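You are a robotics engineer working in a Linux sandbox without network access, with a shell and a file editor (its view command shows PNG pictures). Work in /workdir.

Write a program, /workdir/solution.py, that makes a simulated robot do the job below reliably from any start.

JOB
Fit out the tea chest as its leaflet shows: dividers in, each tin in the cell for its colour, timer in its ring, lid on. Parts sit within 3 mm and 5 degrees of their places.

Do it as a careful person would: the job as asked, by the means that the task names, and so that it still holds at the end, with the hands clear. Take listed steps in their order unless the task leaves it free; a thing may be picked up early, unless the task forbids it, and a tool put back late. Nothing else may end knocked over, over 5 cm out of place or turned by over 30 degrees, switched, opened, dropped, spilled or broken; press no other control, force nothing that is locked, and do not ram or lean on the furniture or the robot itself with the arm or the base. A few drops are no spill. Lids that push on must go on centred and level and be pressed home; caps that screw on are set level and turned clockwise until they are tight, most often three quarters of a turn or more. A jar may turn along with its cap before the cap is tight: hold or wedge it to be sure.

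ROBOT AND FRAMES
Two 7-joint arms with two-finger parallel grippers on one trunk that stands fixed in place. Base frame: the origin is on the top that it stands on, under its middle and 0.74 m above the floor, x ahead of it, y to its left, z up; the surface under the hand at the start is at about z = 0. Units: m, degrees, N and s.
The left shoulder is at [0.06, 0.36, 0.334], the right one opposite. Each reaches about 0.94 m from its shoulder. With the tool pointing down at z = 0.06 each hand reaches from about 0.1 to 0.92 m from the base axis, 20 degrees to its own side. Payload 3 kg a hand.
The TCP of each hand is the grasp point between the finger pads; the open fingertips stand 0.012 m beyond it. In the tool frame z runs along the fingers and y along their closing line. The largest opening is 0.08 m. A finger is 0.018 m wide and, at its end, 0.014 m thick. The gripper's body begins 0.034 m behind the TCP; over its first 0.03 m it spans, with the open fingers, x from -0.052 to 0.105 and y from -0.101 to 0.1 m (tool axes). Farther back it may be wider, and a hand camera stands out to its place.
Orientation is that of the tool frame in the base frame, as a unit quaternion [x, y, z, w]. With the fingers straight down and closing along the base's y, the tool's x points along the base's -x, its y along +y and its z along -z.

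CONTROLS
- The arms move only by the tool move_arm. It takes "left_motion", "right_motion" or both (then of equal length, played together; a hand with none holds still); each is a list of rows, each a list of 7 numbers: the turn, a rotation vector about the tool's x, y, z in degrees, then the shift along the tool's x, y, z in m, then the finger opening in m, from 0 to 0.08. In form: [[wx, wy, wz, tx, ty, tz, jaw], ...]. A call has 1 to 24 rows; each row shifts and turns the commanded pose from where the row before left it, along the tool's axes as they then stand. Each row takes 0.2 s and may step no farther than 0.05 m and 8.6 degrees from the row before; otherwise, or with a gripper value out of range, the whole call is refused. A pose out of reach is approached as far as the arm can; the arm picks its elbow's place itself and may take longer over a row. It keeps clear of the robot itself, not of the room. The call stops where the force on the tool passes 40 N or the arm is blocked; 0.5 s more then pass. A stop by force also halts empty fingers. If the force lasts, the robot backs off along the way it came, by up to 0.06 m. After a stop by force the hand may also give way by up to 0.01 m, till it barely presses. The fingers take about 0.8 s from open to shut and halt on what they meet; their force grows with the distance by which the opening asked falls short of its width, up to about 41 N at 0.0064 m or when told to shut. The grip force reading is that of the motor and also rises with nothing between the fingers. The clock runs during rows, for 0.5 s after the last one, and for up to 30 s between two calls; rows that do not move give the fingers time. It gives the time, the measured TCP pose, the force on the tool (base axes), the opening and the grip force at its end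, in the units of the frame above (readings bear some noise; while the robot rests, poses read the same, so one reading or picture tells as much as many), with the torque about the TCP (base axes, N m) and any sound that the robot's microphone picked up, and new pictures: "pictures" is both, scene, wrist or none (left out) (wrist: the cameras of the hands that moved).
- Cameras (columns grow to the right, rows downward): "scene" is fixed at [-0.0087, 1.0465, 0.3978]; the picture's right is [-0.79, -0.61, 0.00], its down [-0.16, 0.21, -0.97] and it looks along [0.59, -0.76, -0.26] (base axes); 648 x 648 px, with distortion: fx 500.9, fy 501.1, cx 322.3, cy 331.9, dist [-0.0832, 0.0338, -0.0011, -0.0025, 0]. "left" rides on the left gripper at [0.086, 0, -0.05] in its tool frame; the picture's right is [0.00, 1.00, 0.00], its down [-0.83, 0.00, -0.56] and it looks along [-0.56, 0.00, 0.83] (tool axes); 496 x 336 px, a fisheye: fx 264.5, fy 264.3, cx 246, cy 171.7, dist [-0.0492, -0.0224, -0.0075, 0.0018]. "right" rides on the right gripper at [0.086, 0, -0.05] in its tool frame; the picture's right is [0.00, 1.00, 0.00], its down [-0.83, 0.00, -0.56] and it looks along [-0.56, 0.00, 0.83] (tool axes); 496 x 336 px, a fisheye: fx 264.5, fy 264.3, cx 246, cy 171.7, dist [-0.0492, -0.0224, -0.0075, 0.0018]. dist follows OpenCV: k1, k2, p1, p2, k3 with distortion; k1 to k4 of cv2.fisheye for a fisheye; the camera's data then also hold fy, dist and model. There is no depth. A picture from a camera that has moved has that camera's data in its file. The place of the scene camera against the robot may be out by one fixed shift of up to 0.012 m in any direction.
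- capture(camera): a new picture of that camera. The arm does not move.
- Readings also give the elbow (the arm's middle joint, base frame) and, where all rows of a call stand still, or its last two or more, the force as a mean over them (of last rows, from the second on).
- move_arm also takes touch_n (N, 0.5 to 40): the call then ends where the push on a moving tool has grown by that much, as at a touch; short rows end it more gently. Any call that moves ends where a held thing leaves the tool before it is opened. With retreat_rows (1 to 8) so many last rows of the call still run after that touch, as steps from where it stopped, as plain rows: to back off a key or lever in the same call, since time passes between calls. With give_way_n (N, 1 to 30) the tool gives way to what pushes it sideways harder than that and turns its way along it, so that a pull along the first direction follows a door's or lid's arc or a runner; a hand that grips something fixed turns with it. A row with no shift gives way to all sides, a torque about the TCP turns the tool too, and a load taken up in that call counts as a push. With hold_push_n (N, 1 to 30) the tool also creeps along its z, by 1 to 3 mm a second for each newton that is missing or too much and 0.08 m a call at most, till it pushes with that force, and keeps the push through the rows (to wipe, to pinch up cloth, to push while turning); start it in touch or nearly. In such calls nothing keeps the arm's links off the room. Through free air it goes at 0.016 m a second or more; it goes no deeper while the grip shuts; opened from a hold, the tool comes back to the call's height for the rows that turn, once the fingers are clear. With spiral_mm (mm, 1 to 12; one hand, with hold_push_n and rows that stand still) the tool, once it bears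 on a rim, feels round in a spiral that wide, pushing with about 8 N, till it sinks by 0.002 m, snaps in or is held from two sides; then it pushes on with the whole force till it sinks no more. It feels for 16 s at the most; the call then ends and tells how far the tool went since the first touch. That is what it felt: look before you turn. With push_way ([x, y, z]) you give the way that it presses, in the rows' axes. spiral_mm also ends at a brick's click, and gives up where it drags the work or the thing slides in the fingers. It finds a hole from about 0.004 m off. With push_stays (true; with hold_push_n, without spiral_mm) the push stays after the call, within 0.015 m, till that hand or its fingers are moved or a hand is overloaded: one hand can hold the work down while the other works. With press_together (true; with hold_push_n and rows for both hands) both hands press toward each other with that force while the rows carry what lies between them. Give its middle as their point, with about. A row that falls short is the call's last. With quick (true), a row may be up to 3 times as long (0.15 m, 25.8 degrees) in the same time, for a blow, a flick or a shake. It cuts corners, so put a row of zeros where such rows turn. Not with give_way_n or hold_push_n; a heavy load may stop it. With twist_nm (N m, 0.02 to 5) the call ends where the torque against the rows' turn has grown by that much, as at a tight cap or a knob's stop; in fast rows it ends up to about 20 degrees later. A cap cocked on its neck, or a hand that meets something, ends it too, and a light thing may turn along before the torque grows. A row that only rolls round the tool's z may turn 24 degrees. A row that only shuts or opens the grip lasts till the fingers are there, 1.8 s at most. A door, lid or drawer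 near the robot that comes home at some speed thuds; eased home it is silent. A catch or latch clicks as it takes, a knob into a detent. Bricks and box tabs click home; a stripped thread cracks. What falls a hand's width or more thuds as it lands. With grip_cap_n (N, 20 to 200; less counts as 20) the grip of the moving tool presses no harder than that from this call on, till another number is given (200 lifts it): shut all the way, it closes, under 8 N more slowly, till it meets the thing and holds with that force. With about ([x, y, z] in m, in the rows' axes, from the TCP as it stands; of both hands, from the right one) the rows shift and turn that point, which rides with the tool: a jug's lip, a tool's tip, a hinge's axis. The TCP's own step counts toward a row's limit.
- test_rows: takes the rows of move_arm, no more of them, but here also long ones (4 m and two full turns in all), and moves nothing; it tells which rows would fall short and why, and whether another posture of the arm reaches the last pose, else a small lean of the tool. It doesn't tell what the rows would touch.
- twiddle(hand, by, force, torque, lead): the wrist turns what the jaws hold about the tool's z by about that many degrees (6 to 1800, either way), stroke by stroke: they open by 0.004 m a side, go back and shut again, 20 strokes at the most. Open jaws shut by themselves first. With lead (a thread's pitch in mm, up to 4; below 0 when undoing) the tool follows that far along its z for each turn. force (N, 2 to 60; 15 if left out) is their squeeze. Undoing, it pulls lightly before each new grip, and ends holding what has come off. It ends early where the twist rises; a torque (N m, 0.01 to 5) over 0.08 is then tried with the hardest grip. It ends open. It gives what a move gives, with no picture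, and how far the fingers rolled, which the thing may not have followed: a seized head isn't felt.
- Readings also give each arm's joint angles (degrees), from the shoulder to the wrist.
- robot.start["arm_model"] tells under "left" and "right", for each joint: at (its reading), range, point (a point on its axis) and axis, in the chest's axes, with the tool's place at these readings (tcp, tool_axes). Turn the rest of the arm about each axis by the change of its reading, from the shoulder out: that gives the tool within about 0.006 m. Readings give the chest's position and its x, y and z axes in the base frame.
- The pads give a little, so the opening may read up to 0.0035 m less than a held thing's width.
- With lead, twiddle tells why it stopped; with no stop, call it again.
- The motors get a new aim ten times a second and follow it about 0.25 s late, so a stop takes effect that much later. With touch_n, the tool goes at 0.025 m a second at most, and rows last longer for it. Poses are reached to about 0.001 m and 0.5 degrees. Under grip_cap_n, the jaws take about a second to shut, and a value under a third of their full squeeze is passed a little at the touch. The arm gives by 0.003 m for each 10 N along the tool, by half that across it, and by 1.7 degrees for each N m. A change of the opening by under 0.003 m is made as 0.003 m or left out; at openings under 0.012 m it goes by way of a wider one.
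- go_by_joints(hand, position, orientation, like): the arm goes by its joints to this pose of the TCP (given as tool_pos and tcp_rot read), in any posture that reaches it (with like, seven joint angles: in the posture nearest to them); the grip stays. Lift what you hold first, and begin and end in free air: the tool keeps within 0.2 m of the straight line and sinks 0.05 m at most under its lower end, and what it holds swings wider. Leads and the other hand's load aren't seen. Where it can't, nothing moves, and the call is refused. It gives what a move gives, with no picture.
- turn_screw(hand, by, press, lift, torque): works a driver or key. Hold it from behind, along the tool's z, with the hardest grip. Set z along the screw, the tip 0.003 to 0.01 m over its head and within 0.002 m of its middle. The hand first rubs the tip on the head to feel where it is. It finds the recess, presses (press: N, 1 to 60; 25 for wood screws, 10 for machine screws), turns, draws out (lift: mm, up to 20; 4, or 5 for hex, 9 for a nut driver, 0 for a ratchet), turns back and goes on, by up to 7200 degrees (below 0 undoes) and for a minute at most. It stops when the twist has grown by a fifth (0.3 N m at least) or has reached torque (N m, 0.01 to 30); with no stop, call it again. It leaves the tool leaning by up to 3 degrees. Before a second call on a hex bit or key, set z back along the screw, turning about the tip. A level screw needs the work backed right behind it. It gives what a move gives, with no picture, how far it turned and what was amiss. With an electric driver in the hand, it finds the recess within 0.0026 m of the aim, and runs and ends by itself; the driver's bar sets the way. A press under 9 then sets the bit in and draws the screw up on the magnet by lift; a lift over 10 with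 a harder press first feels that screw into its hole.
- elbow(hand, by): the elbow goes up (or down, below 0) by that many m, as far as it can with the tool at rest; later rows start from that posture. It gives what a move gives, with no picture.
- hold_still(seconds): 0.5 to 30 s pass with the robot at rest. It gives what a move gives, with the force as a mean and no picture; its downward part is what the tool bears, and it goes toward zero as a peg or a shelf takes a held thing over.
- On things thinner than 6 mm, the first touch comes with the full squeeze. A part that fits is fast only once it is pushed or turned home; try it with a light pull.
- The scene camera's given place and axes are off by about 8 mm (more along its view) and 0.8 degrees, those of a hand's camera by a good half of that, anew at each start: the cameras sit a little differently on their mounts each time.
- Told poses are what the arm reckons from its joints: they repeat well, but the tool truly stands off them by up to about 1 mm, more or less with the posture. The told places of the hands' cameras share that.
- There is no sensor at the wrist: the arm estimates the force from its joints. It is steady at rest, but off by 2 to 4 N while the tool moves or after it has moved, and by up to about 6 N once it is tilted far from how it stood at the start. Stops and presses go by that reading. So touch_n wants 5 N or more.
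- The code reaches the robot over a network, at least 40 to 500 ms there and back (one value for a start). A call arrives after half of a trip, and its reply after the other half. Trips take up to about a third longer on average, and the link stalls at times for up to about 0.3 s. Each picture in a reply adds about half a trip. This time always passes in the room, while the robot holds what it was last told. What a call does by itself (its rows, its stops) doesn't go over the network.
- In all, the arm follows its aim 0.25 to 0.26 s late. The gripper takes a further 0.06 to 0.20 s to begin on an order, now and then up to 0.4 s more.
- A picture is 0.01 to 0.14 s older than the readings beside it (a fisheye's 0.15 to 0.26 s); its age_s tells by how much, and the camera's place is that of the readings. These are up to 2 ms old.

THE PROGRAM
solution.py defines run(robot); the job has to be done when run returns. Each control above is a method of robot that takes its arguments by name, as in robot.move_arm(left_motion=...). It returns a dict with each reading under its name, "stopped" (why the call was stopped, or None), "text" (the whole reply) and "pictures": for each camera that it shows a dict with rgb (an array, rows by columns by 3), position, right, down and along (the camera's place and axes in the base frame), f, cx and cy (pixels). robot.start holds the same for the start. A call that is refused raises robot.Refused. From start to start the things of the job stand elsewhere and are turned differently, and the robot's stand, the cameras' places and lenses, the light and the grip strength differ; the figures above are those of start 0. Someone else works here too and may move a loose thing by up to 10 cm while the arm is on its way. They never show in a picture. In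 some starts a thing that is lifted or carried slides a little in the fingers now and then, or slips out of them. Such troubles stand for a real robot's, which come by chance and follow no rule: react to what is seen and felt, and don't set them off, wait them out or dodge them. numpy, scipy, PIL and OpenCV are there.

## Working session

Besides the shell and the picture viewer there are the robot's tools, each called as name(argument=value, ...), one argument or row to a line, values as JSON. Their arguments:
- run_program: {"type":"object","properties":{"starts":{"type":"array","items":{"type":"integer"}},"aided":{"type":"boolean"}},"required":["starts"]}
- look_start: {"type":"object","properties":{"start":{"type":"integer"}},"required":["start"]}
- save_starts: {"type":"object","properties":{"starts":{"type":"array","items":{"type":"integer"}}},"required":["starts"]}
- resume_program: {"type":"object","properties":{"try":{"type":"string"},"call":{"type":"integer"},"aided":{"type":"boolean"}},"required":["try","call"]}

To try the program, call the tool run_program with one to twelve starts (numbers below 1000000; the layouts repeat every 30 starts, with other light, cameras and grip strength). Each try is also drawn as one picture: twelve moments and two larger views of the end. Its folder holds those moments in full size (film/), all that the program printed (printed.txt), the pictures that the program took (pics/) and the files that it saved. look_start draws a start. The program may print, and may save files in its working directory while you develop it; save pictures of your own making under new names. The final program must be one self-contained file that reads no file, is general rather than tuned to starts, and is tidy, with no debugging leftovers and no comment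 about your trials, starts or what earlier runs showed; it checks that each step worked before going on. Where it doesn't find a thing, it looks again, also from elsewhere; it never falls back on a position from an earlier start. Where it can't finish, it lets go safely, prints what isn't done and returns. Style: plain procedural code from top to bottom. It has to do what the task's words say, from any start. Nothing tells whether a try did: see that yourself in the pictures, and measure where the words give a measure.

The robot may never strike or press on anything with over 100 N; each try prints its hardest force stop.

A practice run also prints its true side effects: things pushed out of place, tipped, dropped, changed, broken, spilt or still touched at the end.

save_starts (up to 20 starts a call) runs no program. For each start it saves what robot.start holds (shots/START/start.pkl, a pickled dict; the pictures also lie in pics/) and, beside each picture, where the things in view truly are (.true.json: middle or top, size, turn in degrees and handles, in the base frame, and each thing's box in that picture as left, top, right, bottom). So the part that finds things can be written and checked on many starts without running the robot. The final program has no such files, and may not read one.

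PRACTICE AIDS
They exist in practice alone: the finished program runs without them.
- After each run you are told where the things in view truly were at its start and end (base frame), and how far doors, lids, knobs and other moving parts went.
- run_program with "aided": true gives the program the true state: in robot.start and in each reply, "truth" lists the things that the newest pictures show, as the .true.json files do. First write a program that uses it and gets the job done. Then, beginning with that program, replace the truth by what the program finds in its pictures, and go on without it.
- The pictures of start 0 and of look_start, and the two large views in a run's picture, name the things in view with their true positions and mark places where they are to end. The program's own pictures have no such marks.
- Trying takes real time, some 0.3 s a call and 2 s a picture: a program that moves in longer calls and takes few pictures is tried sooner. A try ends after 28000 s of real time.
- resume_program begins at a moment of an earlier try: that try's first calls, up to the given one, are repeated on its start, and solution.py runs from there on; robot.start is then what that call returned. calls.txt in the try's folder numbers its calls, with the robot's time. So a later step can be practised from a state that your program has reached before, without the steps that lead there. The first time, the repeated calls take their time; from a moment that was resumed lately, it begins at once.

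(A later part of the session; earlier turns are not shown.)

```bash
cd /workdir && wc -l src/*.py && cat dev/build.sh && ls runs | tail -15
```

```text
   96 src/a_head.py
  130 src/b_shapes.py
  251 src/c_fit.py
  208 src/d_search.py
  138 src/e_arms.py
  242 src/f_plan.py
  111 src/g_look.py
  254 src/h_work.py
 1430 total
#!/bin/bash
# build.sh [hook files...]
cd /workdir; rm -f solution.py
for f in src/[a-z]_*.py; do cat $f >> solution.py; printf '\n\n' >> solution.py; done
for f in "$@"; do cat $f >> solution.py; printf '\n\n' >> solution.py; done
python - <<'P'
s=open('/workdir/solution.py').read().rstrip('\n')+'\n'; open('/workdir/solution.py','w').write(s); compile(s,'solution.py','exec'); print(s.count('\n'),'lines')
P
025_start75
025_start76
025_start77
026_start78
026_start79
026_start80
026_start81
026_start82
026_start83
026_start84
026_start85
026_start86
026_start87
026_start88
026_start89
```

```bash
cd /workdir && ls runs/026_start80 && cat src/a_head.py src/b_shapes.py
```

```text
calls.txt
checks.pkl
film
film.png
log.pkl
pics
printed.txt
solution.py
tests.txt
trace.txt
"""Fit out the tea chest as its leaflet shows: dividers, tins, timer, lid.

Each thing is modelled as a few convex solids. The hand cameras find it by its
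colours and then fit the model's edges to the pictures. A part is fitted again
in the hand, together with the chest, just before it is set in.

Poses are 4 x 4 matrices in metres; the models' measures are in millimetres.
"""
import contextlib
import itertools

import cv2
import numpy as np
from numpy.linalg import inv, norm
from scipy.linalg import block_diag
from scipy.spatial import ConvexHull
from scipy.spatial.transform import Rotation

MM = 0.001
HANDS = ('left', 'right')
OTHER = {'left': 'right', 'right': 'left'}
SIDE = {'left': 1, 'right': -1}

# The leaflet's steps in their order: each part and its seat (x, y, z) in the
# chest's frame, where x runs toward the ring and y toward the back.
STEPS = {
    'long divider': (0, 0, 10),
    'first short divider': (-30.1, 0, 10),
    'second short divider': (30.1, 0, 10),
    'red tin': (-60.2, 30.1, 10),
    'green tin': (0, 30.1, 10),
    'blue tin': (60.2, 30.1, 10),
    'yellow tin': (-60.2, -30.1, 10),
    'black tin': (0, -30.1, 10),
    'orange tin': (60.2, -30.1, 10),
    'timer': (124.1, 0, 10),
    'lid': (0, 0, 54),
}
TINS = [name for name in STEPS if name.endswith('tin')]

# The materials' colours, once a picture is balanced on the table's own ('ground').
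COLOURS = {
    'ground': (140, 145, 125), 'paper': (165, 155, 141), 'floor': (112, 91, 83), 'dark': (76, 49, 36),
    'light': (112, 84, 52), 'brass': (160, 118, 46), 'sand': (128, 91, 95), 'red': (118, 36, 33),
    'green': (42, 80, 40), 'blue': (40, 59, 102), 'yellow': (152, 118, 26), 'black': (38, 36, 35), 'orange': (155, 73, 22),
}


class Setback(Exception):
    """Something did not go as planned; the step is taken up again from how things then stand."""


# ---------------------------------------------------------------- geometry

def frame(position=(0, 0, 0), yaw=0.0, pitch=0.0, roll=0.0):
    pose = np.eye(4)
    pose[:3, :3] = Rotation.from_euler('ZYX', [yaw, pitch, roll], degrees=True).as_matrix()
    pose[:3, 3] = position
    return pose


def twist(six):
    """The pose for a shift and a rotation vector."""
    pose = np.eye(4)
    pose[:3, :3] = Rotation.from_rotvec(six[3:]).as_matrix()
    pose[:3, 3] = six[:3]
    return pose


def untwist(pose):
    return np.concatenate([pose[:3, 3], Rotation.from_matrix(pose[:3, :3]).as_rotvec()])


def apply(pose, points):
    return points @ pose[:3, :3].T + pose[:3, 3]


def shifted(pose, x=0.0, y=0.0, z=0.0):
    moved = pose.copy()
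    moved[:3, 3] += (x, y, z)
    return moved


def apart(one, other):
    """The distance (m) and the angle (degrees) between two poses."""
    six = untwist(inv(one) @ other)
    return norm(six[:3]), np.degrees(norm(six[3:]))


def heading(pose):
    return np.degrees(np.arctan2(pose[1, 0], pose[0, 0]))


def spread(shift_mm, turn_degrees):
    """Standard deviations for the six parts of a twist."""
    return np.concatenate([np.broadcast_to(shift_mm, 3) * MM, np.radians(np.broadcast_to(turn_degrees, 3))])
# ------------------------------------------------------------------ models

def solid(corners_mm, material):
    """A convex solid. Edges of the material 'unsure' are never measured."""
    corners = np.array(corners_mm, float) * MM
    hull = ConvexHull(corners)
    planes, face = np.unique(np.round(hull.equations, 6) + 0.0, axis=0, return_inverse=True)
    face = face.ravel()
    edges = np.array([(*np.delete(triangle, k), face[i], face[j])
                      for i, triangle in enumerate(hull.simplices)
                      for k, j in enumerate(hull.neighbors[i]) if i < j and face[i] != face[j]])
    wire = np.vstack([np.linspace(corners[a], corners[b], 2 + int(norm(corners[a] - corners[b]) / 0.005))
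                      for a, b in edges[:, :2]])
    _, distinct = np.unique(np.round(wire / 0.003), axis=0, return_index=True)
    middle = (corners.min(0) + corners.max(0)) / 2
    return {'corners': corners, 'planes': planes, 'edges': edges, 'wire': wire[distinct], 'material': material,
            'middle': middle, 'radius': norm(corners - middle, axis=1).max()}


def box(xs, ys, zs):
    return list(itertools.product(xs, ys, zs))


def lathe(profile, sides=24):
    """Corners of a round body from its (radius, height) pairs."""
    grown = 2 / (1 + np.cos(np.pi / sides))
    return [(grown * radius * np.cos(angle), grown * radius * np.sin(angle), z)
            for radius, z in profile for angle in np.arange(sides) * 2 * np.pi / sides]


def chest_model():
    solids = [solid(box((-97.45, 97.45), (-67.55, 67.55), (2, 10)), 'dark'),
              solid(box((97.45, 145), (-30.1, 30.1), (2, 9.7)), 'dark'),
              solid(box((-22, 22), (-68, -67.5), (17, 47)), 'unsure')]
    for side in (-1, 1):
        solids.append(solid(box((-97.45, 97.45), (side * 61.1, side * 67.55), (2.1, 53.9)), 'dark'))
        solids.append(solid(box((side * 91.1, side * 97.45), (-61.1, 61.1), (2.1, 53.9)), 'dark'))
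        for span in ((-90.2, -32.8), (-27.4, 27.4), (32.8, 90.2)):
            solids.append(solid(box(span, (side * 58.25, side * 61), (10, 61.3)), 'light'))
        for span in ((-60.2, -2.7), (2.7, 60.2)):
            solids.append(solid(box((side * 88.25, side * 91), span, (10, 61.3)), 'light'))
    ring = ((15.2, 9.7), (16.7, 9.7), (16.7, 22.6), (15.95, 23.1), (15.2, 22.6))
    for angles in np.radians([(start, start + 18) for start in range(0, 360, 18)]):
        solids.append(solid([(124.1 + r * np.cos(a), r * np.sin(a), z) for a in angles for r, z in ring], 'brass'))
    return solids


def divider_model(pieces, clips):
    """From its pieces (x span, z span); the tray's clips hide its foot at two places."""
    solids = []
    for span, (low, high) in pieces:
        solids.append(solid(box(span, (-2, 2), (low, min(high, 46.7))), 'light'))
        if high > 46.7:
            solids.append(solid(box(span, (-2, 2), (46.7, high)), 'dark'))
    return solids + [solid(box((x - 9, x + 9), (-2.2, 2.2), (0, 16)), 'unsure') for x in (-clips, clips)]


def tin_model(colour):
    """Body, cap, collar, the labels' print and the labels."""
    bulges = [np.array(way) / norm(way) * 3.5 + 22.5 for way in box((0, 1), (0, 1), (0, 1))[1:-1]]
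    body = [np.multiply(signs, bulge + (1, 1, 0)) + (0, 0, 26)
            for signs in box((-1, 1), (-1, 1), (-1, 1)) for bulge in bulges]
    solids = [solid(body, colour), solid(lathe([(17, 55.5), (17, 72), (16, 73)]), colour),
              solid(lathe([(17, 52), (17, 55.5)]), 'unsure'),
              solid(box((-16, 16), (-27.2, 27.2), (24, 32)), 'unsure'), solid(box((-27.2, 27.2), (-16, 16), (24, 32)), 'unsure')]
    for face in ((-27.1, -27), (27, 27.1)):
        solids += [solid(box((-20, 20), face, (21, 35)), 'paper'), solid(box(face, (-20, 20), (21, 35)), 'paper')]
    return solids


def lid_model():
    return [solid(box((-97.3, 97.3), (-67.3, 67.3), (0, 37)), 'dark'),
            solid(lathe([(14, 54), (14, 58), (12, 60)]), 'brass'),
            solid(lathe([(14, 37), (14, 54)]), 'unsure')]


def timer_model():
    """Two caps and the sand; the glass between them hardly shows."""
    return [solid(lathe([(13, 64), (13, 69), (12, 70)]), 'brass'),
            solid(lathe([(12, 0), (13, 1), (13, 6)]), 'brass'),
            solid(lathe([(11, 6), (11, 10)]), 'unsure'),
            solid(lathe([(7, 10), (8.5, 14), (7.7, 18), (3.5, 24)]), 'sand')]


def leaflet_model():
    """A leaning board with its two large dark prints, given by their corners across and up the board."""
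    prints = ([(41, 13), (41, 80), (140, 80), (140, 13)], [(-149, 28), (-135, 85), (-67, 72), (-62, 44), (-80, 14)])
    return [solid([(x, y, z) for x in (-210, 210) for y, z in ((-96, 0), (97, 0), (97, 265), (90, 265))], 'ground'),
            *(solid([(x, y + 0.575 * up, 0.819 * up) for x, up in corners for y in (-96.5, -93)], 'dark') for corners in prints)]


def hand_model(opening):
    """The fingers come first, then the body, the camera and the wrist."""
    solids = []
    for side in (-1, 1):
        tip, knuckle = side * (opening / MM / 2 + np.array([(0, 14.5), (0, 28)]))
        solids.append(solid(box((-9.5, 9.5), tip, (-11, 12.5)), 'unsure'))
        solids.append(solid(box((-10, 10), tip, (-10,)) + box((-12, 12), knuckle, (-38,)), 'unsure'))
    return solids + HAND_BODY


HAND_BODY = [solid(box((-32, 32), (-102, 102), (-105, -35)), 'unsure'),
             solid(box((-53, -30), (-45, 45), (-85, -42)), 'unsure'),
             solid(box((30, 106), (-25, 25), (-85, -34)), 'unsure'),
             solid(lathe([(50, -100), (65, -190), (65, -290)], 12), 'unsure')]
STAND = [solid(box((-150, 95), (-60, 60), (0, 200)), 'unsure')]
LONG_PIECES = [((-91, 91), (0, 25)), ((-91, -32.7), (25, 50)), ((-27.5, 27.5), (25, 50)), ((32.7, 91), (25, 50))]
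SHORT_PIECES = [((-60.8, 60.8), (25, 50)), ((-60.8, -2.6), (0, 25)), ((2.6, 60.8), (0, 25))]
MODELS = {
    'chest': chest_model(),
    'long divider': divider_model(LONG_PIECES, 55),
    'first short divider': divider_model(SHORT_PIECES, 36),
    'second short divider': divider_model(SHORT_PIECES, 36),
    **{name: tin_model(name.split()[0]) for name in TINS},
    'timer': timer_model(),
    'lid': lid_model(),
    'leaflet': leaflet_model(),
}
# Coarser shapes, for keeping clear of things.
BULK = {
    **{name: [solid(np.vstack([part['corners'] for part in solids]) / MM, 'unsure')] for name, solids in MODELS.items()},
    **{name: [solid(box((-27, 27), (-27, 27), (0, 52)), 'unsure'), solid(lathe([(17, 52), (17, 73)], 16), 'unsure')]
       for name in TINS},
    'leaflet': [solid([(x, y, z) for x in (-222, 222) for y, z in ((-104, 0), (105, 0), (105, 277), (88, 277))], 'unsure')],
    'lid': [MODELS['lid'][0], solid(lathe([(14, 37), (14, 60)], 16), 'unsure')],
    'chest': [solid(box(xs, ys, (0, top)), 'unsure') for xs, ys, top in (
        ((-97.4, 97.4), (-67.4, 67.4), 10), ((97.4, 145), (-30, 30), 10), ((107, 141), (-17, 17), 23.5),
        ((-97.4, -88.4), (-67.4, 67.4), 62), ((88.4, 97.4), (-67.4, 67.4), 62),
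        ((-97.4, 97.4), (-67.4, -58.4), 62), ((-97.4, 97.4), (58.4, 67.4), 62))],
}
```

View /workdir/runs/026_start80/film.png

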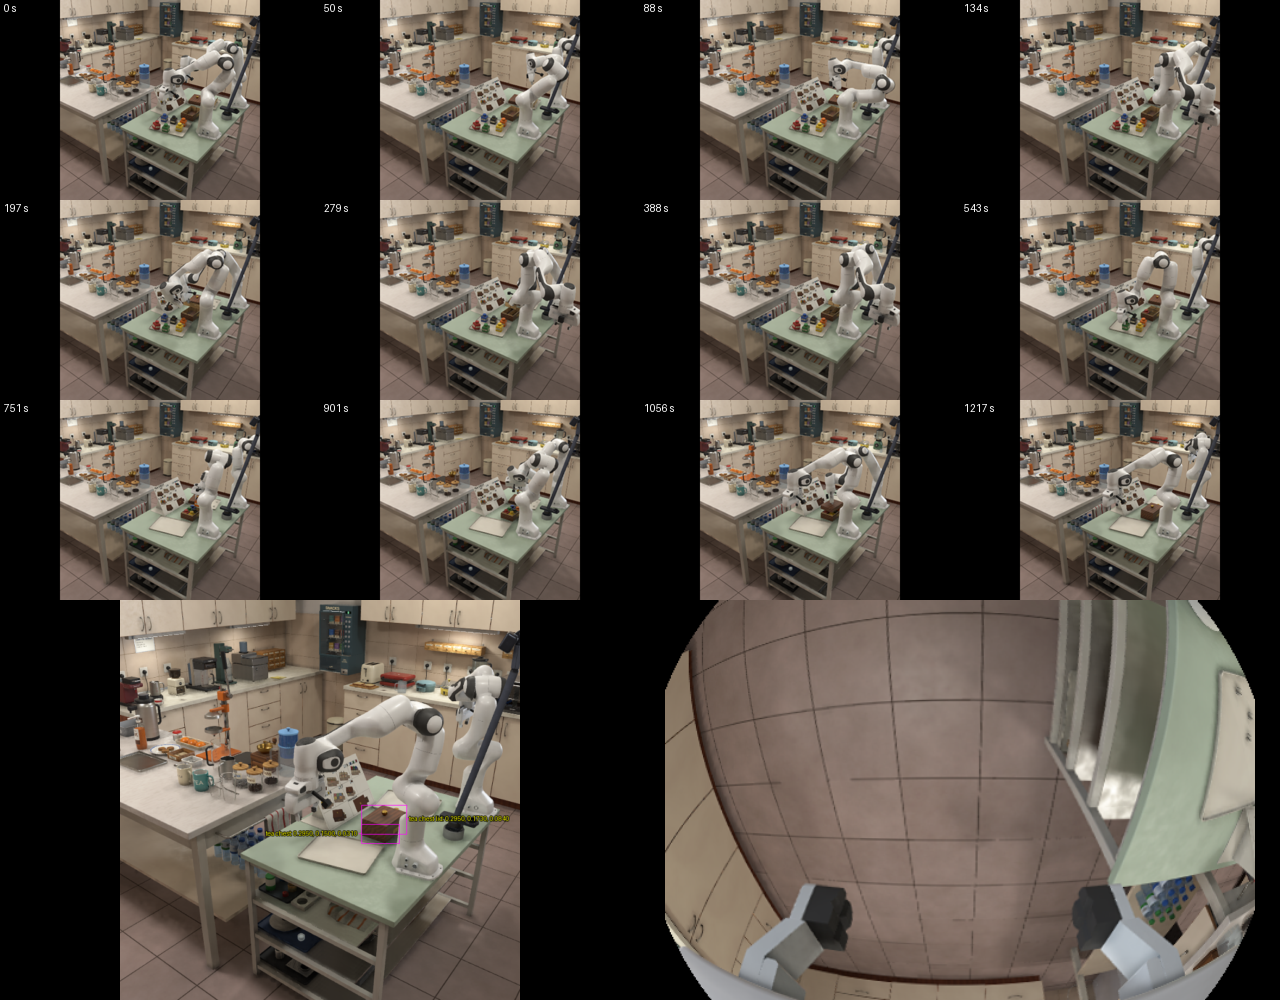

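```bash
cd /workdir && ls runs/026_start80/pics | grep png | tail -8; cat runs/026_start80/printed.txt | tail -20; cat src/c_fit.py
```

```text
687_right.png
698_right.png
700_right.png
708_right.png
712_left.png
733_right.png
739_right.png
742_right.png
3 setbacks; ['The chest is fitted out.']
# ---------------------------------------------------------------- pictures

def tool_pose(job, hand):
    reading = job['reading']
    pose = frame(reading[hand + '_tool_pos'])
    pose[:3, :3] = Rotation.from_quat(reading[hand + '_tcp_rot']).as_matrix()
    return pose


def where(job, name, view=None):
    """A thing's pose in the base frame; it may ride on a hand or on the chest."""
    thing = job['things'][name]
    if thing['on'] in HANDS:
        return (view['tools'][thing['on']] if view else tool_pose(job, thing['on'])) @ thing['pose']
    return where(job, 'chest') @ thing['pose'] if thing['on'] == 'chest' else thing['pose']


def note(job, name, pose, on=None):
    """Keep a thing's base-frame pose, relative to what it rides on."""
    carrier = np.eye(4) if on is None else where(job, on) if on == 'chest' else tool_pose(job, on)
    job['things'][name] = {'pose': inv(carrier) @ pose, 'on': on}


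def lose(job, name):
    """Forget a thing's pose, but for the place where to begin looking for it."""
    job['leads'][name] = where(job, name)[:3, 3] * (1, 1, 0)
    del job['things'][name]


def handled(job, name):
    return any(tried[0] == name for tried in job['tried'])


def known(job):
    return [name for name, thing in job['things'].items() if thing['on'] != 'chest' or 'chest' in job['things']]


def photograph(job, hand):
    """A picture from a hand at rest, with all that is needed to measure in it."""
    picture = job['robot'].capture(camera=hand)['pictures'][hand]
    u, _, vt = np.linalg.svd(np.column_stack([picture['right'], picture['down'], picture['along']]))
    told = frame(picture['position'])
    told[:3, :3] = u @ vt
    angles = np.linspace(0, 1.3, 600)
    radii = angles * np.polyval([*picture['dist'][::-1], 1], angles ** 2)
    view = {'hand': hand, 'told': told, 'sway': np.eye(4), 'rgb': picture['rgb'].astype(np.float32),
            'focal': np.array([picture['f'], picture['fy']]), 'centre': np.array([picture['cx'], picture['cy']]),
            'angles': angles, 'radii': radii, 'tools': {each: tool_pose(job, each) for each in HANDS},
            'hands': {each: hand_model(job['reading'][each + '_gripper_width']) for each in HANDS}}
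    return develop(job, view)


def develop(job, view):
    """Balance the colours, and give each pixel its odds of showing each material."""
    if view['hand'] not in job['balance']:
        table = np.mgrid[0.15:0.5:0.005, -0.25:0.3:0.005, 0:1].reshape(3, -1).T
        pixels = project(view, apply(inv(camera_pose(job, view)), table))
        colours = sample(view['rgb'], pixels[in_picture(view, pixels)])
        greenest = colours[np.argsort(tints(colours)[:, 0])][len(colours) // 12:len(colours) // 3]
        job['balance'][view['hand']] = np.float32(COLOURS['ground']) / np.median(greenest, 0)
    view['rgb'] = view['rgb'] * job['balance'][view['hand']]
    seen, odds = tints(cv2.GaussianBlur(view['rgb'], (0, 0), 0.6)), dict.fromkeys(COLOURS, 0)
    for (material, colour), (glare, weight) in itertools.product(COLOURS.items(), ((0, 1), (0.022, 0.4), (0.065, 0.15))):
        tint = tints(255 * ((np.float32(colour) / 255) ** 2.2 + glare) ** (1 / 2.2))
        width = 0.035 + 0.09 * float(norm(tint[:2] - (0.035, 0.09)))
        distance = np.square(seen - tint) @ np.float32([width, width, 0.35]) ** -2
        odds[material] += weight / width * (1 + distance / 6) ** -4.5
    total = sum(odds.values())
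    view['odds'] = {material: each / total for material, each in odds.items()}
    return view


def tints(rgb):
    """Red against green, green against blue, and brightness."""
    return np.log(rgb + 8) @ np.float32([[1, 0, 1 / 3], [-1, 1, 1 / 3], [0, -1, 1 / 3]])


def camera_pose(job, view):
    return view['told'] @ job['mount'][view['hand']] @ view['sway']


def project(view, points):
    """Pixels for points in the camera's frame."""
    across = np.hypot(points[..., 0], points[..., 1]) + 1e-12
    radius = np.interp(np.arctan2(across, points[..., 2]), view['angles'], view['radii'], right=9.0)
    return points[..., :2] * (radius / across)[..., None] * view['focal'] + view['centre']


def rays(view, pixels):
    offset = (pixels - view['centre']) / view['focal']
    radius = norm(offset, axis=-1, keepdims=True) + 1e-12
    angle = np.interp(radius, view['radii'], view['angles'])
    return np.concatenate([offset * np.sin(angle) / radius, np.cos(angle)], -1)


def in_picture(view, pixels, margin=5):
    size = np.array(view['rgb'].shape[1::-1])
    return (np.all((pixels > margin) & (pixels < size - 1 - margin), -1)
            & (norm((pixels - view['centre']) / view['focal'], axis=-1) < 0.9))


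def sample(image, pixels):
    grid = pixels.reshape(len(pixels), -1, 2).astype(np.float32)
    values = cv2.remap(image, grid[..., 0], grid[..., 1], cv2.INTER_LINEAR, borderMode=cv2.BORDER_REPLICATE)
    return values.reshape(*pixels.shape[:-1], *image.shape[2:])


def scene(job, view, without=None):
    """The robot's stand, the hands and the known things, each as (pose in the camera's frame, solids)."""
    to_camera = inv(camera_pose(job, view))
    return ([(to_camera, STAND)] + [(to_camera @ view['tools'][hand], view['hands'][hand]) for hand in HANDS]
            + [(to_camera @ where(job, name, view), MODELS[name]) for name in known(job) if name != without])


def cast(bodies, directions):
    """For each ray from the camera the number of the first solid that it meets, or -1."""
    nearest, met = np.full(len(directions), np.inf), np.full(len(directions), -1)
    number = -1
    for pose, solids in bodies:
        eye, ways = inv(pose)[:3, 3], directions @ pose[:3, :3]
        for part in solids:
            number += 1
            toward = part['middle'] - eye
            along = ways @ toward
            close = np.flatnonzero((toward @ toward - along ** 2 < part['radius'] ** 2) & (along > -part['radius']))
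            if len(close):
                slope = ways[close] @ part['planes'][:, :3].T
                reach = -(part['planes'] @ [*eye, 1]) / np.where(np.abs(slope) < 1e-12, 1e-12, slope)
                enter = np.where(slope < 0, reach, -np.inf).max(1)
                leave = np.where(slope >= 0, reach, np.inf).min(1)
                hit = (enter < leave) & (enter > 0) & (enter < nearest[close])
                nearest[close[hit]], met[close[hit]] = enter[hit], number
    return met


# ------------------------------------------------------------ fitting edges

def rim_points(view, pose, solids):
    """Points every three pixels along the solids' silhouettes: place, outward way, tangent, solid's number."""
    eye, found = inv(pose)[:3, 3], [np.empty((0, 10))]
    for number, part in enumerate(solids):
        facing = part['planes'] @ [*eye, 1] > 0
        edges = part['edges'][facing[part['edges'][:, 2]] != facing[part['edges'][:, 3]]]
        if len(edges):
            starts, ends = part['corners'][edges[:, 0]], part['corners'][edges[:, 1]]
            outward = np.cross(starts - eye, ends - eye)
            lengths = norm(outward, axis=1) / norm(starts - eye, axis=1) / norm(ends - eye, axis=1) * view['focal'][0]
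            stations = np.arange(1.5, lengths.sum() - 1e-6, 3.0)
            k = np.searchsorted(np.cumsum(lengths), stations)
            points = ends[k] + (starts - ends)[k] * ((np.cumsum(lengths)[k] - stations) / lengths[k])[:, None]
            outward = outward[k] * np.sign(np.sum(outward[k] * (points - part['middle']), 1))[:, None]
            found.append(np.column_stack([points, outward, (ends - starts)[k], np.full(len(k), number)]))
    found = np.vstack(found)
    return found[:, :3], found[:, 3:6], found[:, 6:9], found[:, 9]


def outline(job, view, name):
    """The points of a thing's edges that this view shows between two different materials."""
    pose = inv(camera_pose(job, view)) @ where(job, name, view)
    points, outward, tangents, owners = rim_points(view, pose, MODELS[name])
    pixels = project(view, apply(pose, points))
    along, out = (project(view, apply(pose, points + 1e-4 * way / (norm(way, axis=1, keepdims=True) + 1e-15))) - pixels
                  for way in (tangents, outward))
    along /= norm(along, axis=1, keepdims=True) + 1e-12
    normals = along[:, ::-1] * (1, -1)
    normals *= np.sign(np.sum(normals * out, 1))[:, None]
    shown = np.flatnonzero(in_picture(view, pixels))
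    probes = np.stack([(pixels + a * normals + b * along)[shown]
                       for size, b in ((0.4, 0), (2.2, 0), (1, 2), (1, -2)) for a in (-size, size)], 1)
    bodies = [(pose, MODELS[name])] + scene(job, view, without=name)
    met = cast(bodies, rays(view, probes).reshape(-1, 3)).reshape(-1, 8)
    materials = np.array([part['material'] for _, solids in bodies for part in solids] + ['ground'])[met]
    clean = ((met[:, 0] == owners[shown]) & (materials[:, 0] != materials[:, 1]) & ~np.isin(materials, ('unsure', 'sand')).any(1)
             & np.all(materials[:, 0::2] == materials[:, :1], 1) & np.all(materials[:, 1::2] == materials[:, 1:2], 1))
    colours = np.log(np.array([[COLOURS[each] for each in pair] for pair in materials[clean, :2]]).reshape(-1, 2, 3) + 12.0)
    if 'divider' in name:
        # The more its face is turned up, the more brightly it is lit.
        colours[materials[clean, :2] == 'light'] += 0.5 * abs(where(job, name, view)[2, 1])
    contrast = colours[:, 1] - colours[:, 0]
    contrast -= 0.7 * contrast.mean(1, keepdims=True)
    keep = shown[clean]
    return {'pose': pose, 'points': points[keep], 'pixels': pixels[keep], 'normals': normals[keep],
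            'contrast': contrast / norm(contrast, axis=1, keepdims=True)}


def measure(view, edge, reach):
    """How far along its normal each edge point lies from the edge in the picture, and how strong that is."""
    normals, rows = edge['normals'], np.arange(len(edge['normals']))
    stations = np.arange(-reach - 3, reach + 3.01, 0.5)
    line = edge['pixels'][:, None] + stations[:, None] * normals[:, None]
    profile = sum(sample(view['rgb'], line + k * (normals[:, ::-1] * (1, -1))[:, None]) for k in (-1, 0, 1)) / 3
    level = np.einsum('nrc,nc->nr', np.log(profile + 12), edge['contrast'])
    rise, stations = (level[:, 4:] - level[:, :-4])[:, 4:-4], stations[6:-6]
    best = np.argmax(rise * np.exp(-0.5 * (stations / (0.9 * reach)) ** 2), 1)
    # Blur acts on linear light, so the edge's middle is found there.
    window = (profile[rows[:, None], best[:, None] + np.arange(13)] / 255) ** 2.2
    level = np.einsum('nrc,nc->nr', window, window[:, 9:12].mean(1) - window[:, 1:4].mean(1))
    slope = level[:, 2:] - level[:, :-2]
    peak = np.argmax(slope[:, 2:-2], 1) + 2
    weight = np.maximum(slope - 0.45 * slope[rows, peak][:, None], 0) * (np.abs(np.arange(11) - peak[:, None]) <= 4)
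    return stations[best] + 0.5 * (weight @ (np.arange(11) - 5)) / (weight.sum(1) + 1e-12), rise[rows, best]


def firmness(loose, pose, held):
    """The weight on a body's own twist, for a spread along the axes of what carries it; a held one turns about the fingers."""
    turn = pose[:3, :3]
    scaled = np.block([[turn, np.cross(pose[:3, 3] * held, turn.T).T], [np.zeros((3, 3)), turn]]) / loose[:, None]
    return scaled.T @ scaled


def fit(job, views, freedom, reaches, calibrate=False):
    """Move the things named in freedom, each within its spread, till their edges lie on those in the views.

    Gives for each thing the number of its edge points in view and the share of them that the pictures bear out.
    """
    things = job['things']
    slots = [(things[name], 'pose', things[name]['pose'], loose) for name, loose in freedom.items()]
    slots += [(view, 'sway', np.eye(4), job['slack'][view['hand']] if view['hand'] == views[0]['hand'] else spread(2, 0.2))
              for view in views]
    if calibrate:
        slots.append((job['mount'], views[0]['hand'], np.eye(4), spread(4, 0.6)))
    stiffness = block_diag(*(firmness(loose, expected, holder.get('on') in HANDS) for holder, _, expected, loose in slots))
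    for reach in reaches:
        blocks, offsets, owners = [np.empty((0, 6 * len(slots)))], [[]], [[]]
        for (v, view), (t, name) in itertools.product(enumerate(views), enumerate(freedom)):
            edge = outline(job, view, name)
            if len(edge['points']):
                offset, strength = measure(view, edge, reach)
                seen = apply(edge['pose'], edge['points'])
                gradient = np.column_stack([np.sum((project(view, seen + 1e-5 * axis) - edge['pixels']) * edge['normals'], 1)
                                            for axis in np.eye(3)]) / 1e-5
                own = gradient @ edge['pose'][:3, :3]
                block = np.zeros((len(seen), len(slots), 6))
                block[:, t] = np.hstack([own, np.cross(edge['points'], own)])
                block[:, len(freedom) + v] = -np.hstack([gradient, np.cross(seen, gradient)])
                if calibrate:
                    block[:, -1] = block[:, len(freedom) + v]
                blocks.append(block.reshape(len(seen), -1))
                offsets.append(np.where(strength > 0.1, offset, 1e3))
                owners.append(np.full(len(seen), t))
        jacobian, offsets, owners = np.vstack(blocks), np.concatenate(offsets), np.concatenate(owners)
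        strayed = np.concatenate([untwist(inv(expected) @ holder[key]) for holder, key, expected, _ in slots])
        step = np.zeros(len(strayed))
        for width in np.geomspace(reach, max(0.5, reach / 6), 8):
            weighted = jacobian.T / (1 + ((offsets - jacobian @ step) / width) ** 2) ** 2
            step = np.linalg.solve(weighted @ jacobian + stiffness, weighted @ offsets - stiffness @ strayed)
        for (holder, key, _, _), six in zip(slots, step.reshape(-1, 6)):
            holder[key] = holder[key] @ twist(six)
    borne_out = np.abs(offsets - jacobian @ step) < 0.8
    return {name: (np.sum(owners == t), np.sum(borne_out[owners == t]) / max(1, np.sum(owners == t)))
            for t, name in enumerate(freedom)}
```

```bash
cd /workdir && cat src/d_search.py src/e_arms.py
```

```text
# ---------------------------------------------------------- finding things

CELL = 0.003
TABLE = np.moveaxis(np.mgrid[0.03:0.76:CELL, -0.72:0.8:CELL], 0, -1)
STANDING = spread((4, 4, 0.7), (0.3, 0.3, 4))
LOOSE = spread((4, 4, 3), (4, 4, 5))
ASKEW = spread(8, 12)
HELD = spread((1.5, 1, 1.5), (0.7, 2, 1.5))
SEATED = spread((0.7, 0.7, 0.5), 0.5)
NEAR, WIDE = (4, 3, 2), (9, 6, 3, 2)


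def looks(name):
    """The materials that a thing's pixels are taken for; glare makes yellow and brass alike."""
    if name in ('timer', 'yellow tin'):
        return ['brass', 'yellow'] + ['sand'] * (name == 'timer')
    if name in TINS:
        return [name.split()[0]]
    return ['dark', 'light'] if name == 'chest' else ['light'] if 'divider' in name else ['dark']


def tallness(name):
    return max(part['corners'][:, 2].max() for part in BULK[name])


def attitudes(name):
    """The ways a thing can rest on a top, each with the turn after which it looks the same."""
    if 'divider' in name:
        return [(np.eye(4), 180), (frame((0, 0.025, 0.002), roll=90), 360)]
    if name in TINS:
        return [(np.eye(4), 90), (frame((0, 0.036, 0.027), roll=90), 360)]
    if name == 'timer':
        return [(np.eye(4), 1), (frame((0, 0.035, 0.013), roll=90), 360)]
    return [(np.eye(4), 180 if name == 'lid' else 360)]


def evidence(job, view, name):
    """For each pixel the odds of the thing's colours, and how far no known thing accounts for the pixel."""
    height, width = view['rgb'].shape[:2]
    pixels = np.moveaxis(np.mgrid[0:height:2, 0:width:2][::-1], 0, -1) + 0.5
    bodies = scene(job, view, without=name)
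    materials = np.array(['unsure' if solids is MODELS['leaflet'] else part['material'] for _, solids in bodies for part in solids] + [''])
    shown = materials[cast(bodies, rays(view, pixels).reshape(-1, 3))].reshape(pixels.shape[:2])
    free = cv2.erode(np.float32(in_picture(view, pixels) & ~np.isin(shown, ['unsure', *looks(name)])), np.ones((3, 3)))
    free, shown = (each.repeat(2, 0).repeat(2, 1)[:height, :width] for each in (free, shown))
    free = free * (1 - sum(odds * (shown == material) for material, odds in view['odds'].items()))
    return np.float32(np.dstack([free * cv2.dilate(sum(view['odds'][material] for material in looks(name)), np.ones((2, 2))), free]))


def on_table(job, view, level):
    """The pixels that show the table's places, at this height over it."""
    return np.float32(project(view, apply(inv(camera_pose(job, view)), np.dstack([TABLE, np.full(TABLE.shape[:2], level)]))))


def hull(job, views, images, level):
    """How surely each place over the table, at this height, has a thing's colours in all views."""
    total = sum(cv2.remap(image, on_table(job, view, level), None, cv2.INTER_LINEAR) for view, image in zip(views, images))
    return np.float32((total[..., 0] / np.maximum(total[..., 1], 1.5)) ** 2)


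def candidates(job, views, images, name, attitude, symmetry):
    """The poses in this attitude at which the thing fills its hull best: (score, pose), the best first."""
    solids = [part for part in MODELS[name] if part['material'] in looks(name)]
    corners = apply(attitude, np.vstack([part['corners'] for part in solids]))
    half = int(norm(corners[:, :2], axis=1).max() / CELL) + 6
    plane = np.moveaxis(np.mgrid[-half:half + 1, -half:half + 1], 0, -1) * CELL
    levels = np.linspace(corners[:, 2].min() + 0.002, corners[:, 2].max() - 0.002, 5 if np.ptp(corners[:, 2]) > 0.01 else 1)
    layers = []
    for level in levels:
        points = apply(inv(attitude), np.dstack([plane, np.full(plane.shape[:2], level)]))
        inside = np.float32(np.any([np.all(points @ part['planes'][:, :3].T + part['planes'][:, 3] < 0.0005, -1) for part in solids], 0))
        shell = cv2.dilate(inside, np.ones((9, 9))) - cv2.dilate(inside, np.ones((3, 3)))
        if inside.any():
            layers.append((hull(job, views, images, level + 0.002), inside / inside.sum() - shell / shell.sum()))
    filled = np.argwhere(sum(layer[0] for layer in layers) > 0.1 * len(layers))
    if not len(filled):
        return []
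    window = tuple(slice(max(0, low - half), high + half) for low, high in zip(filled.min(0), filled.max(0)))
    yaws = np.linspace(0, symmetry, int(symmetry * half / 110) + 1, endpoint=False)
    scores = np.array([sum(cv2.filter2D(layer[window], -1, cv2.warpAffine(shape, cv2.getRotationMatrix2D((half, half), yaw, 1), shape.shape))
                           for layer, shape in layers) for yaw in yaws]) / len(layers)
    places, found = np.dstack([TABLE[window], np.full(scores.shape[1:], 0.002)]), []
    while len(found) < 6 and scores.max() > max(0.05, 0.4 * found[0][0] if found else 0):
        k, i, j = np.unravel_index(np.argmax(scores), scores.shape)
        pose = frame(places[i, j], yaws[k])
        found.append((scores[k, i, j], pose @ attitude))
        near = np.all(np.abs(apply(inv(pose), places)[..., :2]) < 0.008 + 0.7 * np.abs(corners[:, :2]).max(0), -1)
        for alike in np.flatnonzero(np.abs((yaws - yaws[k] + symmetry / 2) % symmetry - symmetry / 2) < 20):
            scores[alike][near] = 0
    return found


def best_fit(job, views, name, poses, freedom, reaches, to_beat=0.0):
    """Fit a thing from each of these poses and keep the fit that is borne out best, if it beats the given share.

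    Gives the share of its edges that are borne out, or 0 where nothing was changed.
    """
    before = {each: job['things'][each]['pose'] for each in freedom}
    best = (-np.inf, 0.0, before)
    for pose in poses:
        for each in freedom:
            job['things'][each]['pose'] = pose if each == name else before[each]
        count, share = fit(job, views, freedom, reaches)[name]
        if count >= 25 and share > to_beat and count * (share - 0.5) > best[0]:
            best = (count * (share - 0.5), share, {each: job['things'][each]['pose'] for each in freedom})
    for each, pose in best[2].items():
        job['things'][each]['pose'] = pose
    return best[1]


def slide(job, views, name, freedom, share):
    """A divider's long edges fit as well when it is shifted along them, so its ends are sought farther off too."""
    if 'divider' not in name or not share:
        return share
    others = [job['things'][name]['pose'] @ frame((x, 0, 0)) for x in (-0.01, -0.005, 0.005, 0.01)]
    return best_fit(job, views, name, others, freedom, NEAR, share + 0.04) or share


def follow(job, views, name, freedom):
    """Fit a thing anew where it is thought to be, or else close by. Gives the share of its edges that are borne out."""
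    pose = job['things'][name]['pose']
    share = best_fit(job, views, name, [pose], freedom, NEAR)
    if share < 0.75 and job['things'][name]['on'] in HANDS:
        others = [frame((0, 0, slid), pitch=swing) @ pose for swing in (0, 6, -6, 13, -13, 22, -22) for slid in (0, 0.006)]
        share = best_fit(job, views, name, others, freedom, WIDE, max(0.73, share + 0.12)) or share
    elif share < 0.75:
        others = [shifted(pose, x, y) for x, y in ((0, 0), (0.007, 0), (-0.007, 0), (0, 0.007), (0, -0.007))]
        share = best_fit(job, views, name, others, freedom, WIDE, share + 0.12) or share
    return slide(job, views, name, freedom, share) if len(views) > 1 else share


def guesses(job, views, name):
    """Batches of poses that a thing may have, each with its spread: on the table and, once it has been handled, in its seat or askew."""
    images = [evidence(job, view, name) for view in views]
    for attitude, symmetry in attitudes(name):
        poses = [pose for _, pose in candidates(job, views, images, name, attitude, symmetry)]
        yield poses, LOOSE if name in TINS else spread((8, 8, 2), (0.5, 0.5, 5))
    if handled(job, name) and len(views) > 1:
        yield [shifted(seats(job, name)[0], z=up) for up in (0.003, 0.012, 0.025, 0.045)], LOOSE
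        poses, middle = [], frame((0, 0, tallness(name) / 2))
        for tilt, spin in ((0, 0), (25, 0), (25, 90), (50, 0), (50, 45), (70, 0), (90, 0), (90, 45), (110, 0), (130, 0)):
            attitude = frame(roll=tilt) @ frame(yaw=spin)
            levels = np.arange(0, 0.08, 0.015) - lowest(attitude, [(np.eye(4), BULK[name])])
            found = [each for level in levels for each in candidates(job, views, images, name, shifted(attitude, z=level), 360)[:2]]
            poses += [pose for _, pose in sorted(found, key=lambda each: -each[0])[:4]]
        yield poses, ASKEW
        turns = [twist([0, 0, 0, *np.radians(angle) * axis]) for angle in (20, -20, 40, -40, 90, -90, 180) for axis in np.eye(3)]
        for _ in range(2):
            yield [where(job, name) @ middle @ turn @ inv(middle) for turn in turns], ASKEW


def sand_at_foot(job, views, pose):
    """How plainly the best of these views shows sand just over the foot of a timer in this pose."""
    points = apply(pose, np.array(box((-0.003, 0.003), (-0.003, 0.003), (0.012, 0.017))))
    return max(sample(view['odds']['sand'], project(view, apply(inv(camera_pose(job, view)), points))).mean() for view in views)


def search(job, views, name):
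    """Find a thing anywhere in these views. Tells whether it is there; a doubtful sighting is kept as a lead."""
    others = [(np.eye(4), STAND)] + [(where(job, other), BULK[other]) for other in known(job) if other != name]
    best, needed, pose = 0.0, 1.0, np.eye(4)
    note(job, name, pose)
    for poses, loose in guesses(job, views, name):
        poses = [each for each in poses if gap(each, BULK[name], others) > -0.012 and (name != 'lid' or each[2, 2] > 0.3)]
        share = slide(job, views, name, {name: loose}, best_fit(job, views, name, poses, {name: loose}, WIDE, best + 0.04))
        if share:
            fill, spill = np.mean([agreement(job, view, name) for view in views], 0)
            if fill >= (0.1 if name == 'timer' else 0.4):
                doubtful = fill < 0.4 or 'divider' in name and spill > 0.2
                best, needed, pose = share, 0.72 if doubtful else 0.58, where(job, name)
        if best:
            note(job, name, pose)
        if best >= 0.8:
            break
    if best >= needed:
        if name == 'timer':
            # Its edges are alike either way round; the sand tells which end is its foot.
            either = (pose, pose @ frame((0, 0, tallness(name)), roll=180))
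            note(job, name, max(either, key=lambda each: sand_at_foot(job, views, each) + 0.05 * each[2, 2]))
        return True
    if best > 0.3:
        lose(job, name)
    else:
        del job['things'][name]
    return False


def agreement(job, view, name):
    """How much of a thing's outline has colours that only it accounts for, and how much of them lies just outside it."""
    stray = evidence(job, view, name)[::2, ::2, 0]
    pixels = np.moveaxis(np.mgrid[0:stray.shape[0], 0:stray.shape[1]][::-1], 0, -1) * 2.0
    bodies = [(inv(camera_pose(job, view)) @ where(job, name, view), MODELS[name])] + scene(job, view, without=name)
    met = cast(bodies, rays(view, pixels).reshape(-1, 3)).reshape(stray.shape)
    own = np.isin(met, [k for k, part in enumerate(MODELS[name]) if part['material'] in looks(name)])
    around = (cv2.dilate(np.float32(own), np.ones((11, 11))) > 0) & ~np.isin(met, range(len(MODELS[name])))
    return stray[own].sum() / max(own.sum(), 20), stray[around].sum() / max(own.sum(), 20)


def sits(job, views, name):
    """Whether the views show a part where the job's notes have it, in its seat."""
    if name in TINS or name == 'timer':
        fill, spill = np.mean([agreement(job, view, name) for view in views], 0)
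        return fill >= (0.4 if name in TINS else 0.3) and spill <= 0.25
    seat = job['things'][name]['pose']
    share = best_fit(job, views, name, [seat], {name: LOOSE if name == 'lid' else SEATED}, NEAR)
    distance, angle = apart(seat, job['things'][name]['pose'])
    job['things'][name]['pose'] = seat
    return share >= 0.5 and distance < 0.0025 and angle < 2.2
# -------------------------------------------------------------------- arms

FINGERS_DOWN = np.diag([-1.0, 1.0, -1.0, 1.0])
CAMERA_IN_TOOL = frame((0.086, 0, -0.05), 0, -34.2)


def hand_frame(position, yaw, pitch=0.0):
    """Fingers down; with a pitch the wrist leans toward the yaw and the camera, on the other side, rises."""
    return frame(position, yaw, pitch) @ FINGERS_DOWN


def viewpoint(target, distance, yaw, pitch):
    """The tool's pose that has the target in the middle of its picture."""
    return hand_frame(target, yaw, pitch) @ CAMERA_IN_TOOL @ frame((0, 0, -distance)) @ inv(CAMERA_IN_TOOL)


def above(pose, height):
    """The tool's pose drawn back upward, the way that keeps clear of what is between the fingers."""
    way = (0, 0, 1) - pose[2, 1] * pose[:3, 1]
    return shifted(pose, *height * way / norm(way))


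def shoulder(job, hand):
    return np.array(job['robot'].start['arm_model'][hand]['point'][0][:2])


def cramp(job, hand, pose):
    """By how much the wrist would be too near the shoulder for the elbow to stay up."""
    offset = apply(inv(pose), np.array([*shoulder(job, hand), job['robot'].start['chest position'][2]])) + (0, 0, 0.212)
    return max(0, 0.24 - np.hypot(offset[2], norm(offset[:2]) - 0.088))


def wrist_middle(job, hand, pose):
    """The yaw at which the last joint is in the middle of its range."""
    x, y = apply(pose, np.array([0, 0, -0.2]))[:2] - shoulder(job, hand)
    return np.degrees(np.arctan2(y, x)) - 45 * SIDE[hand]


def hand_angles(job, hand, pose):
    """Yaw, pitch and roll, with the yaw counted the way that the wrist can turn."""
    yaw, pitch, roll = Rotation.from_matrix((pose @ FINGERS_DOWN)[:3, :3]).as_euler('ZYX', degrees=True)
    middle = wrist_middle(job, hand, pose)
    return np.array([(yaw - middle + 180) % 360 - 180 + middle, pitch, roll])


def wrist_turn(job, hand, pose):
    return hand_angles(job, hand, pose)[0] - wrist_middle(job, hand, pose)


def divide(job, hand, path, step, turn):
    """The path's poses with others between, at most a step and a turn apart."""
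    poses = [path[0]]
    for start, end in zip(path, path[1:]):
        first, last = hand_angles(job, hand, start), hand_angles(job, hand, end)
        yaw, pitch, roll = np.abs(last - first)
        count = int(max(norm(end[:3, 3] - start[:3, 3]) / step, np.hypot(yaw + roll, pitch) / turn)) + 1
        poses += [frame(start[:3, 3] + share * (end[:3, 3] - start[:3, 3]), *(first + share * (last - first))) @ FINGERS_DOWN
                  for share in np.arange(1, count + 1) / count]
    return poses


def rows_through(poses, jaw):
    steps = [untwist(inv(start) @ end) for start, end in zip(poses, poses[1:])]
    return [[*np.degrees(six[3:]).tolist(), *six[:3].tolist(), float(jaw)] for six in steps]


def reachable(job, hand, path):
    for coarseness in 1.25 ** np.arange(20):
        poses = divide(job, hand, [tool_pose(job, hand), *path], 0.04 * coarseness, min(50, 12 * coarseness))
        if len(poses) <= 25:
            answer = job['robot'].test_rows(**{hand + '_motion': rows_through(poses, job['jaw'][hand])})
            return 'fall short' not in answer['text']
    return False


def order(job, control, **arguments):
    """Run one of the robot's controls and keep its readings; a part that has left the fingers is lost."""
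    job['reading'] = control(**arguments)
    for name, thing in job['things'].items():
        if thing['on'] in HANDS and job['reading'][thing['on'] + '_gripper_width'] < 0.0015:
            job['jaw'][thing['on']] = 0.08
            lose(job, name)
            raise Setback(f'the {name} slipped out of the fingers')


def move(job, hand, path, step=0.04, **options):
    """Take the tool through the poses and let it come to rest. Tells whether it got there."""
    poses = divide(job, hand, [tool_pose(job, hand), *path, path[-1], path[-1]], step, 7.5)
    rows = rows_through(poses, job['jaw'][hand])
    for first in range(0, len(rows), 24):
        order(job, job['robot'].move_arm, **{hand + '_motion': rows[first:first + 24]}, **options)
        distance, angle = apart(poses[min(first + 24, len(rows))], tool_pose(job, hand))
        if job['reading']['stopped'] or distance > 0.008 or angle > 4:
            return False
    return True


def rise(job, hand, height):
    return move(job, hand, [shifted(tool_pose(job, hand), z=height)], 0.008)


def settle(job, hand, target, points):
    """Bring the tool so near the target that these points, given in its frame, are hardly off sideways.

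    The joints stick on small steps, so each correction is made on a short way up and down.
    """
    for _ in range(8):
        here = tool_pose(job, hand)
        if norm((apply(here, points) - apply(target, points))[:, :2], axis=1).max() < 0.0004:
            break
        aim = here @ twist(0.6 * untwist(inv(here) @ target))
        move(job, hand, [shifted(aim, z=0.003), aim], touch_n=8)


def set_jaw(job, hand, opening):
    """Drive the fingers and give the opening at which they came to rest."""
    job['jaw'][hand] = min(float(opening), 0.08)
    order(job, job['robot'].move_arm, **{hand + '_motion': [[0, 0, 0, 0, 0, 0, job['jaw'][hand]]] * 3})
    return job['reading'][hand + '_gripper_width']


def gap(pose, solids, bodies, most=0.03):
    """The least distance between these solids and the bodies, each (pose, solids); below 0 where they overlap."""
    middles, radii = np.array([part['middle'] for part in solids]), np.array([part['radius'] for part in solids])
    for other_pose, others in bodies:
        into_other = inv(other_pose) @ pose
        offsets = apply(into_other, middles)[:, None] - [other['middle'] for other in others]
        near = norm(offsets, axis=2) - radii[:, None] - [other['radius'] for other in others] < most
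        for i, j in zip(*np.nonzero(near)):
            for across, first, second in ((into_other, solids[i], others[j]), (inv(into_other), others[j], solids[i])):
                heights = apply(across, first['wire']) @ second['planes'][:, :3].T + second['planes'][:, 3]
                most = min(most, heights.max(1).min())
    return most


def obstacles(job, hand, without=()):
    bodies = [(where(job, name), BULK[name]) for name in known(job) if job['things'][name]['on'] != hand and name not in without]
    return bodies + job['bumps'] + [(tool_pose(job, OTHER[hand]), hand_model(0.08))]
```

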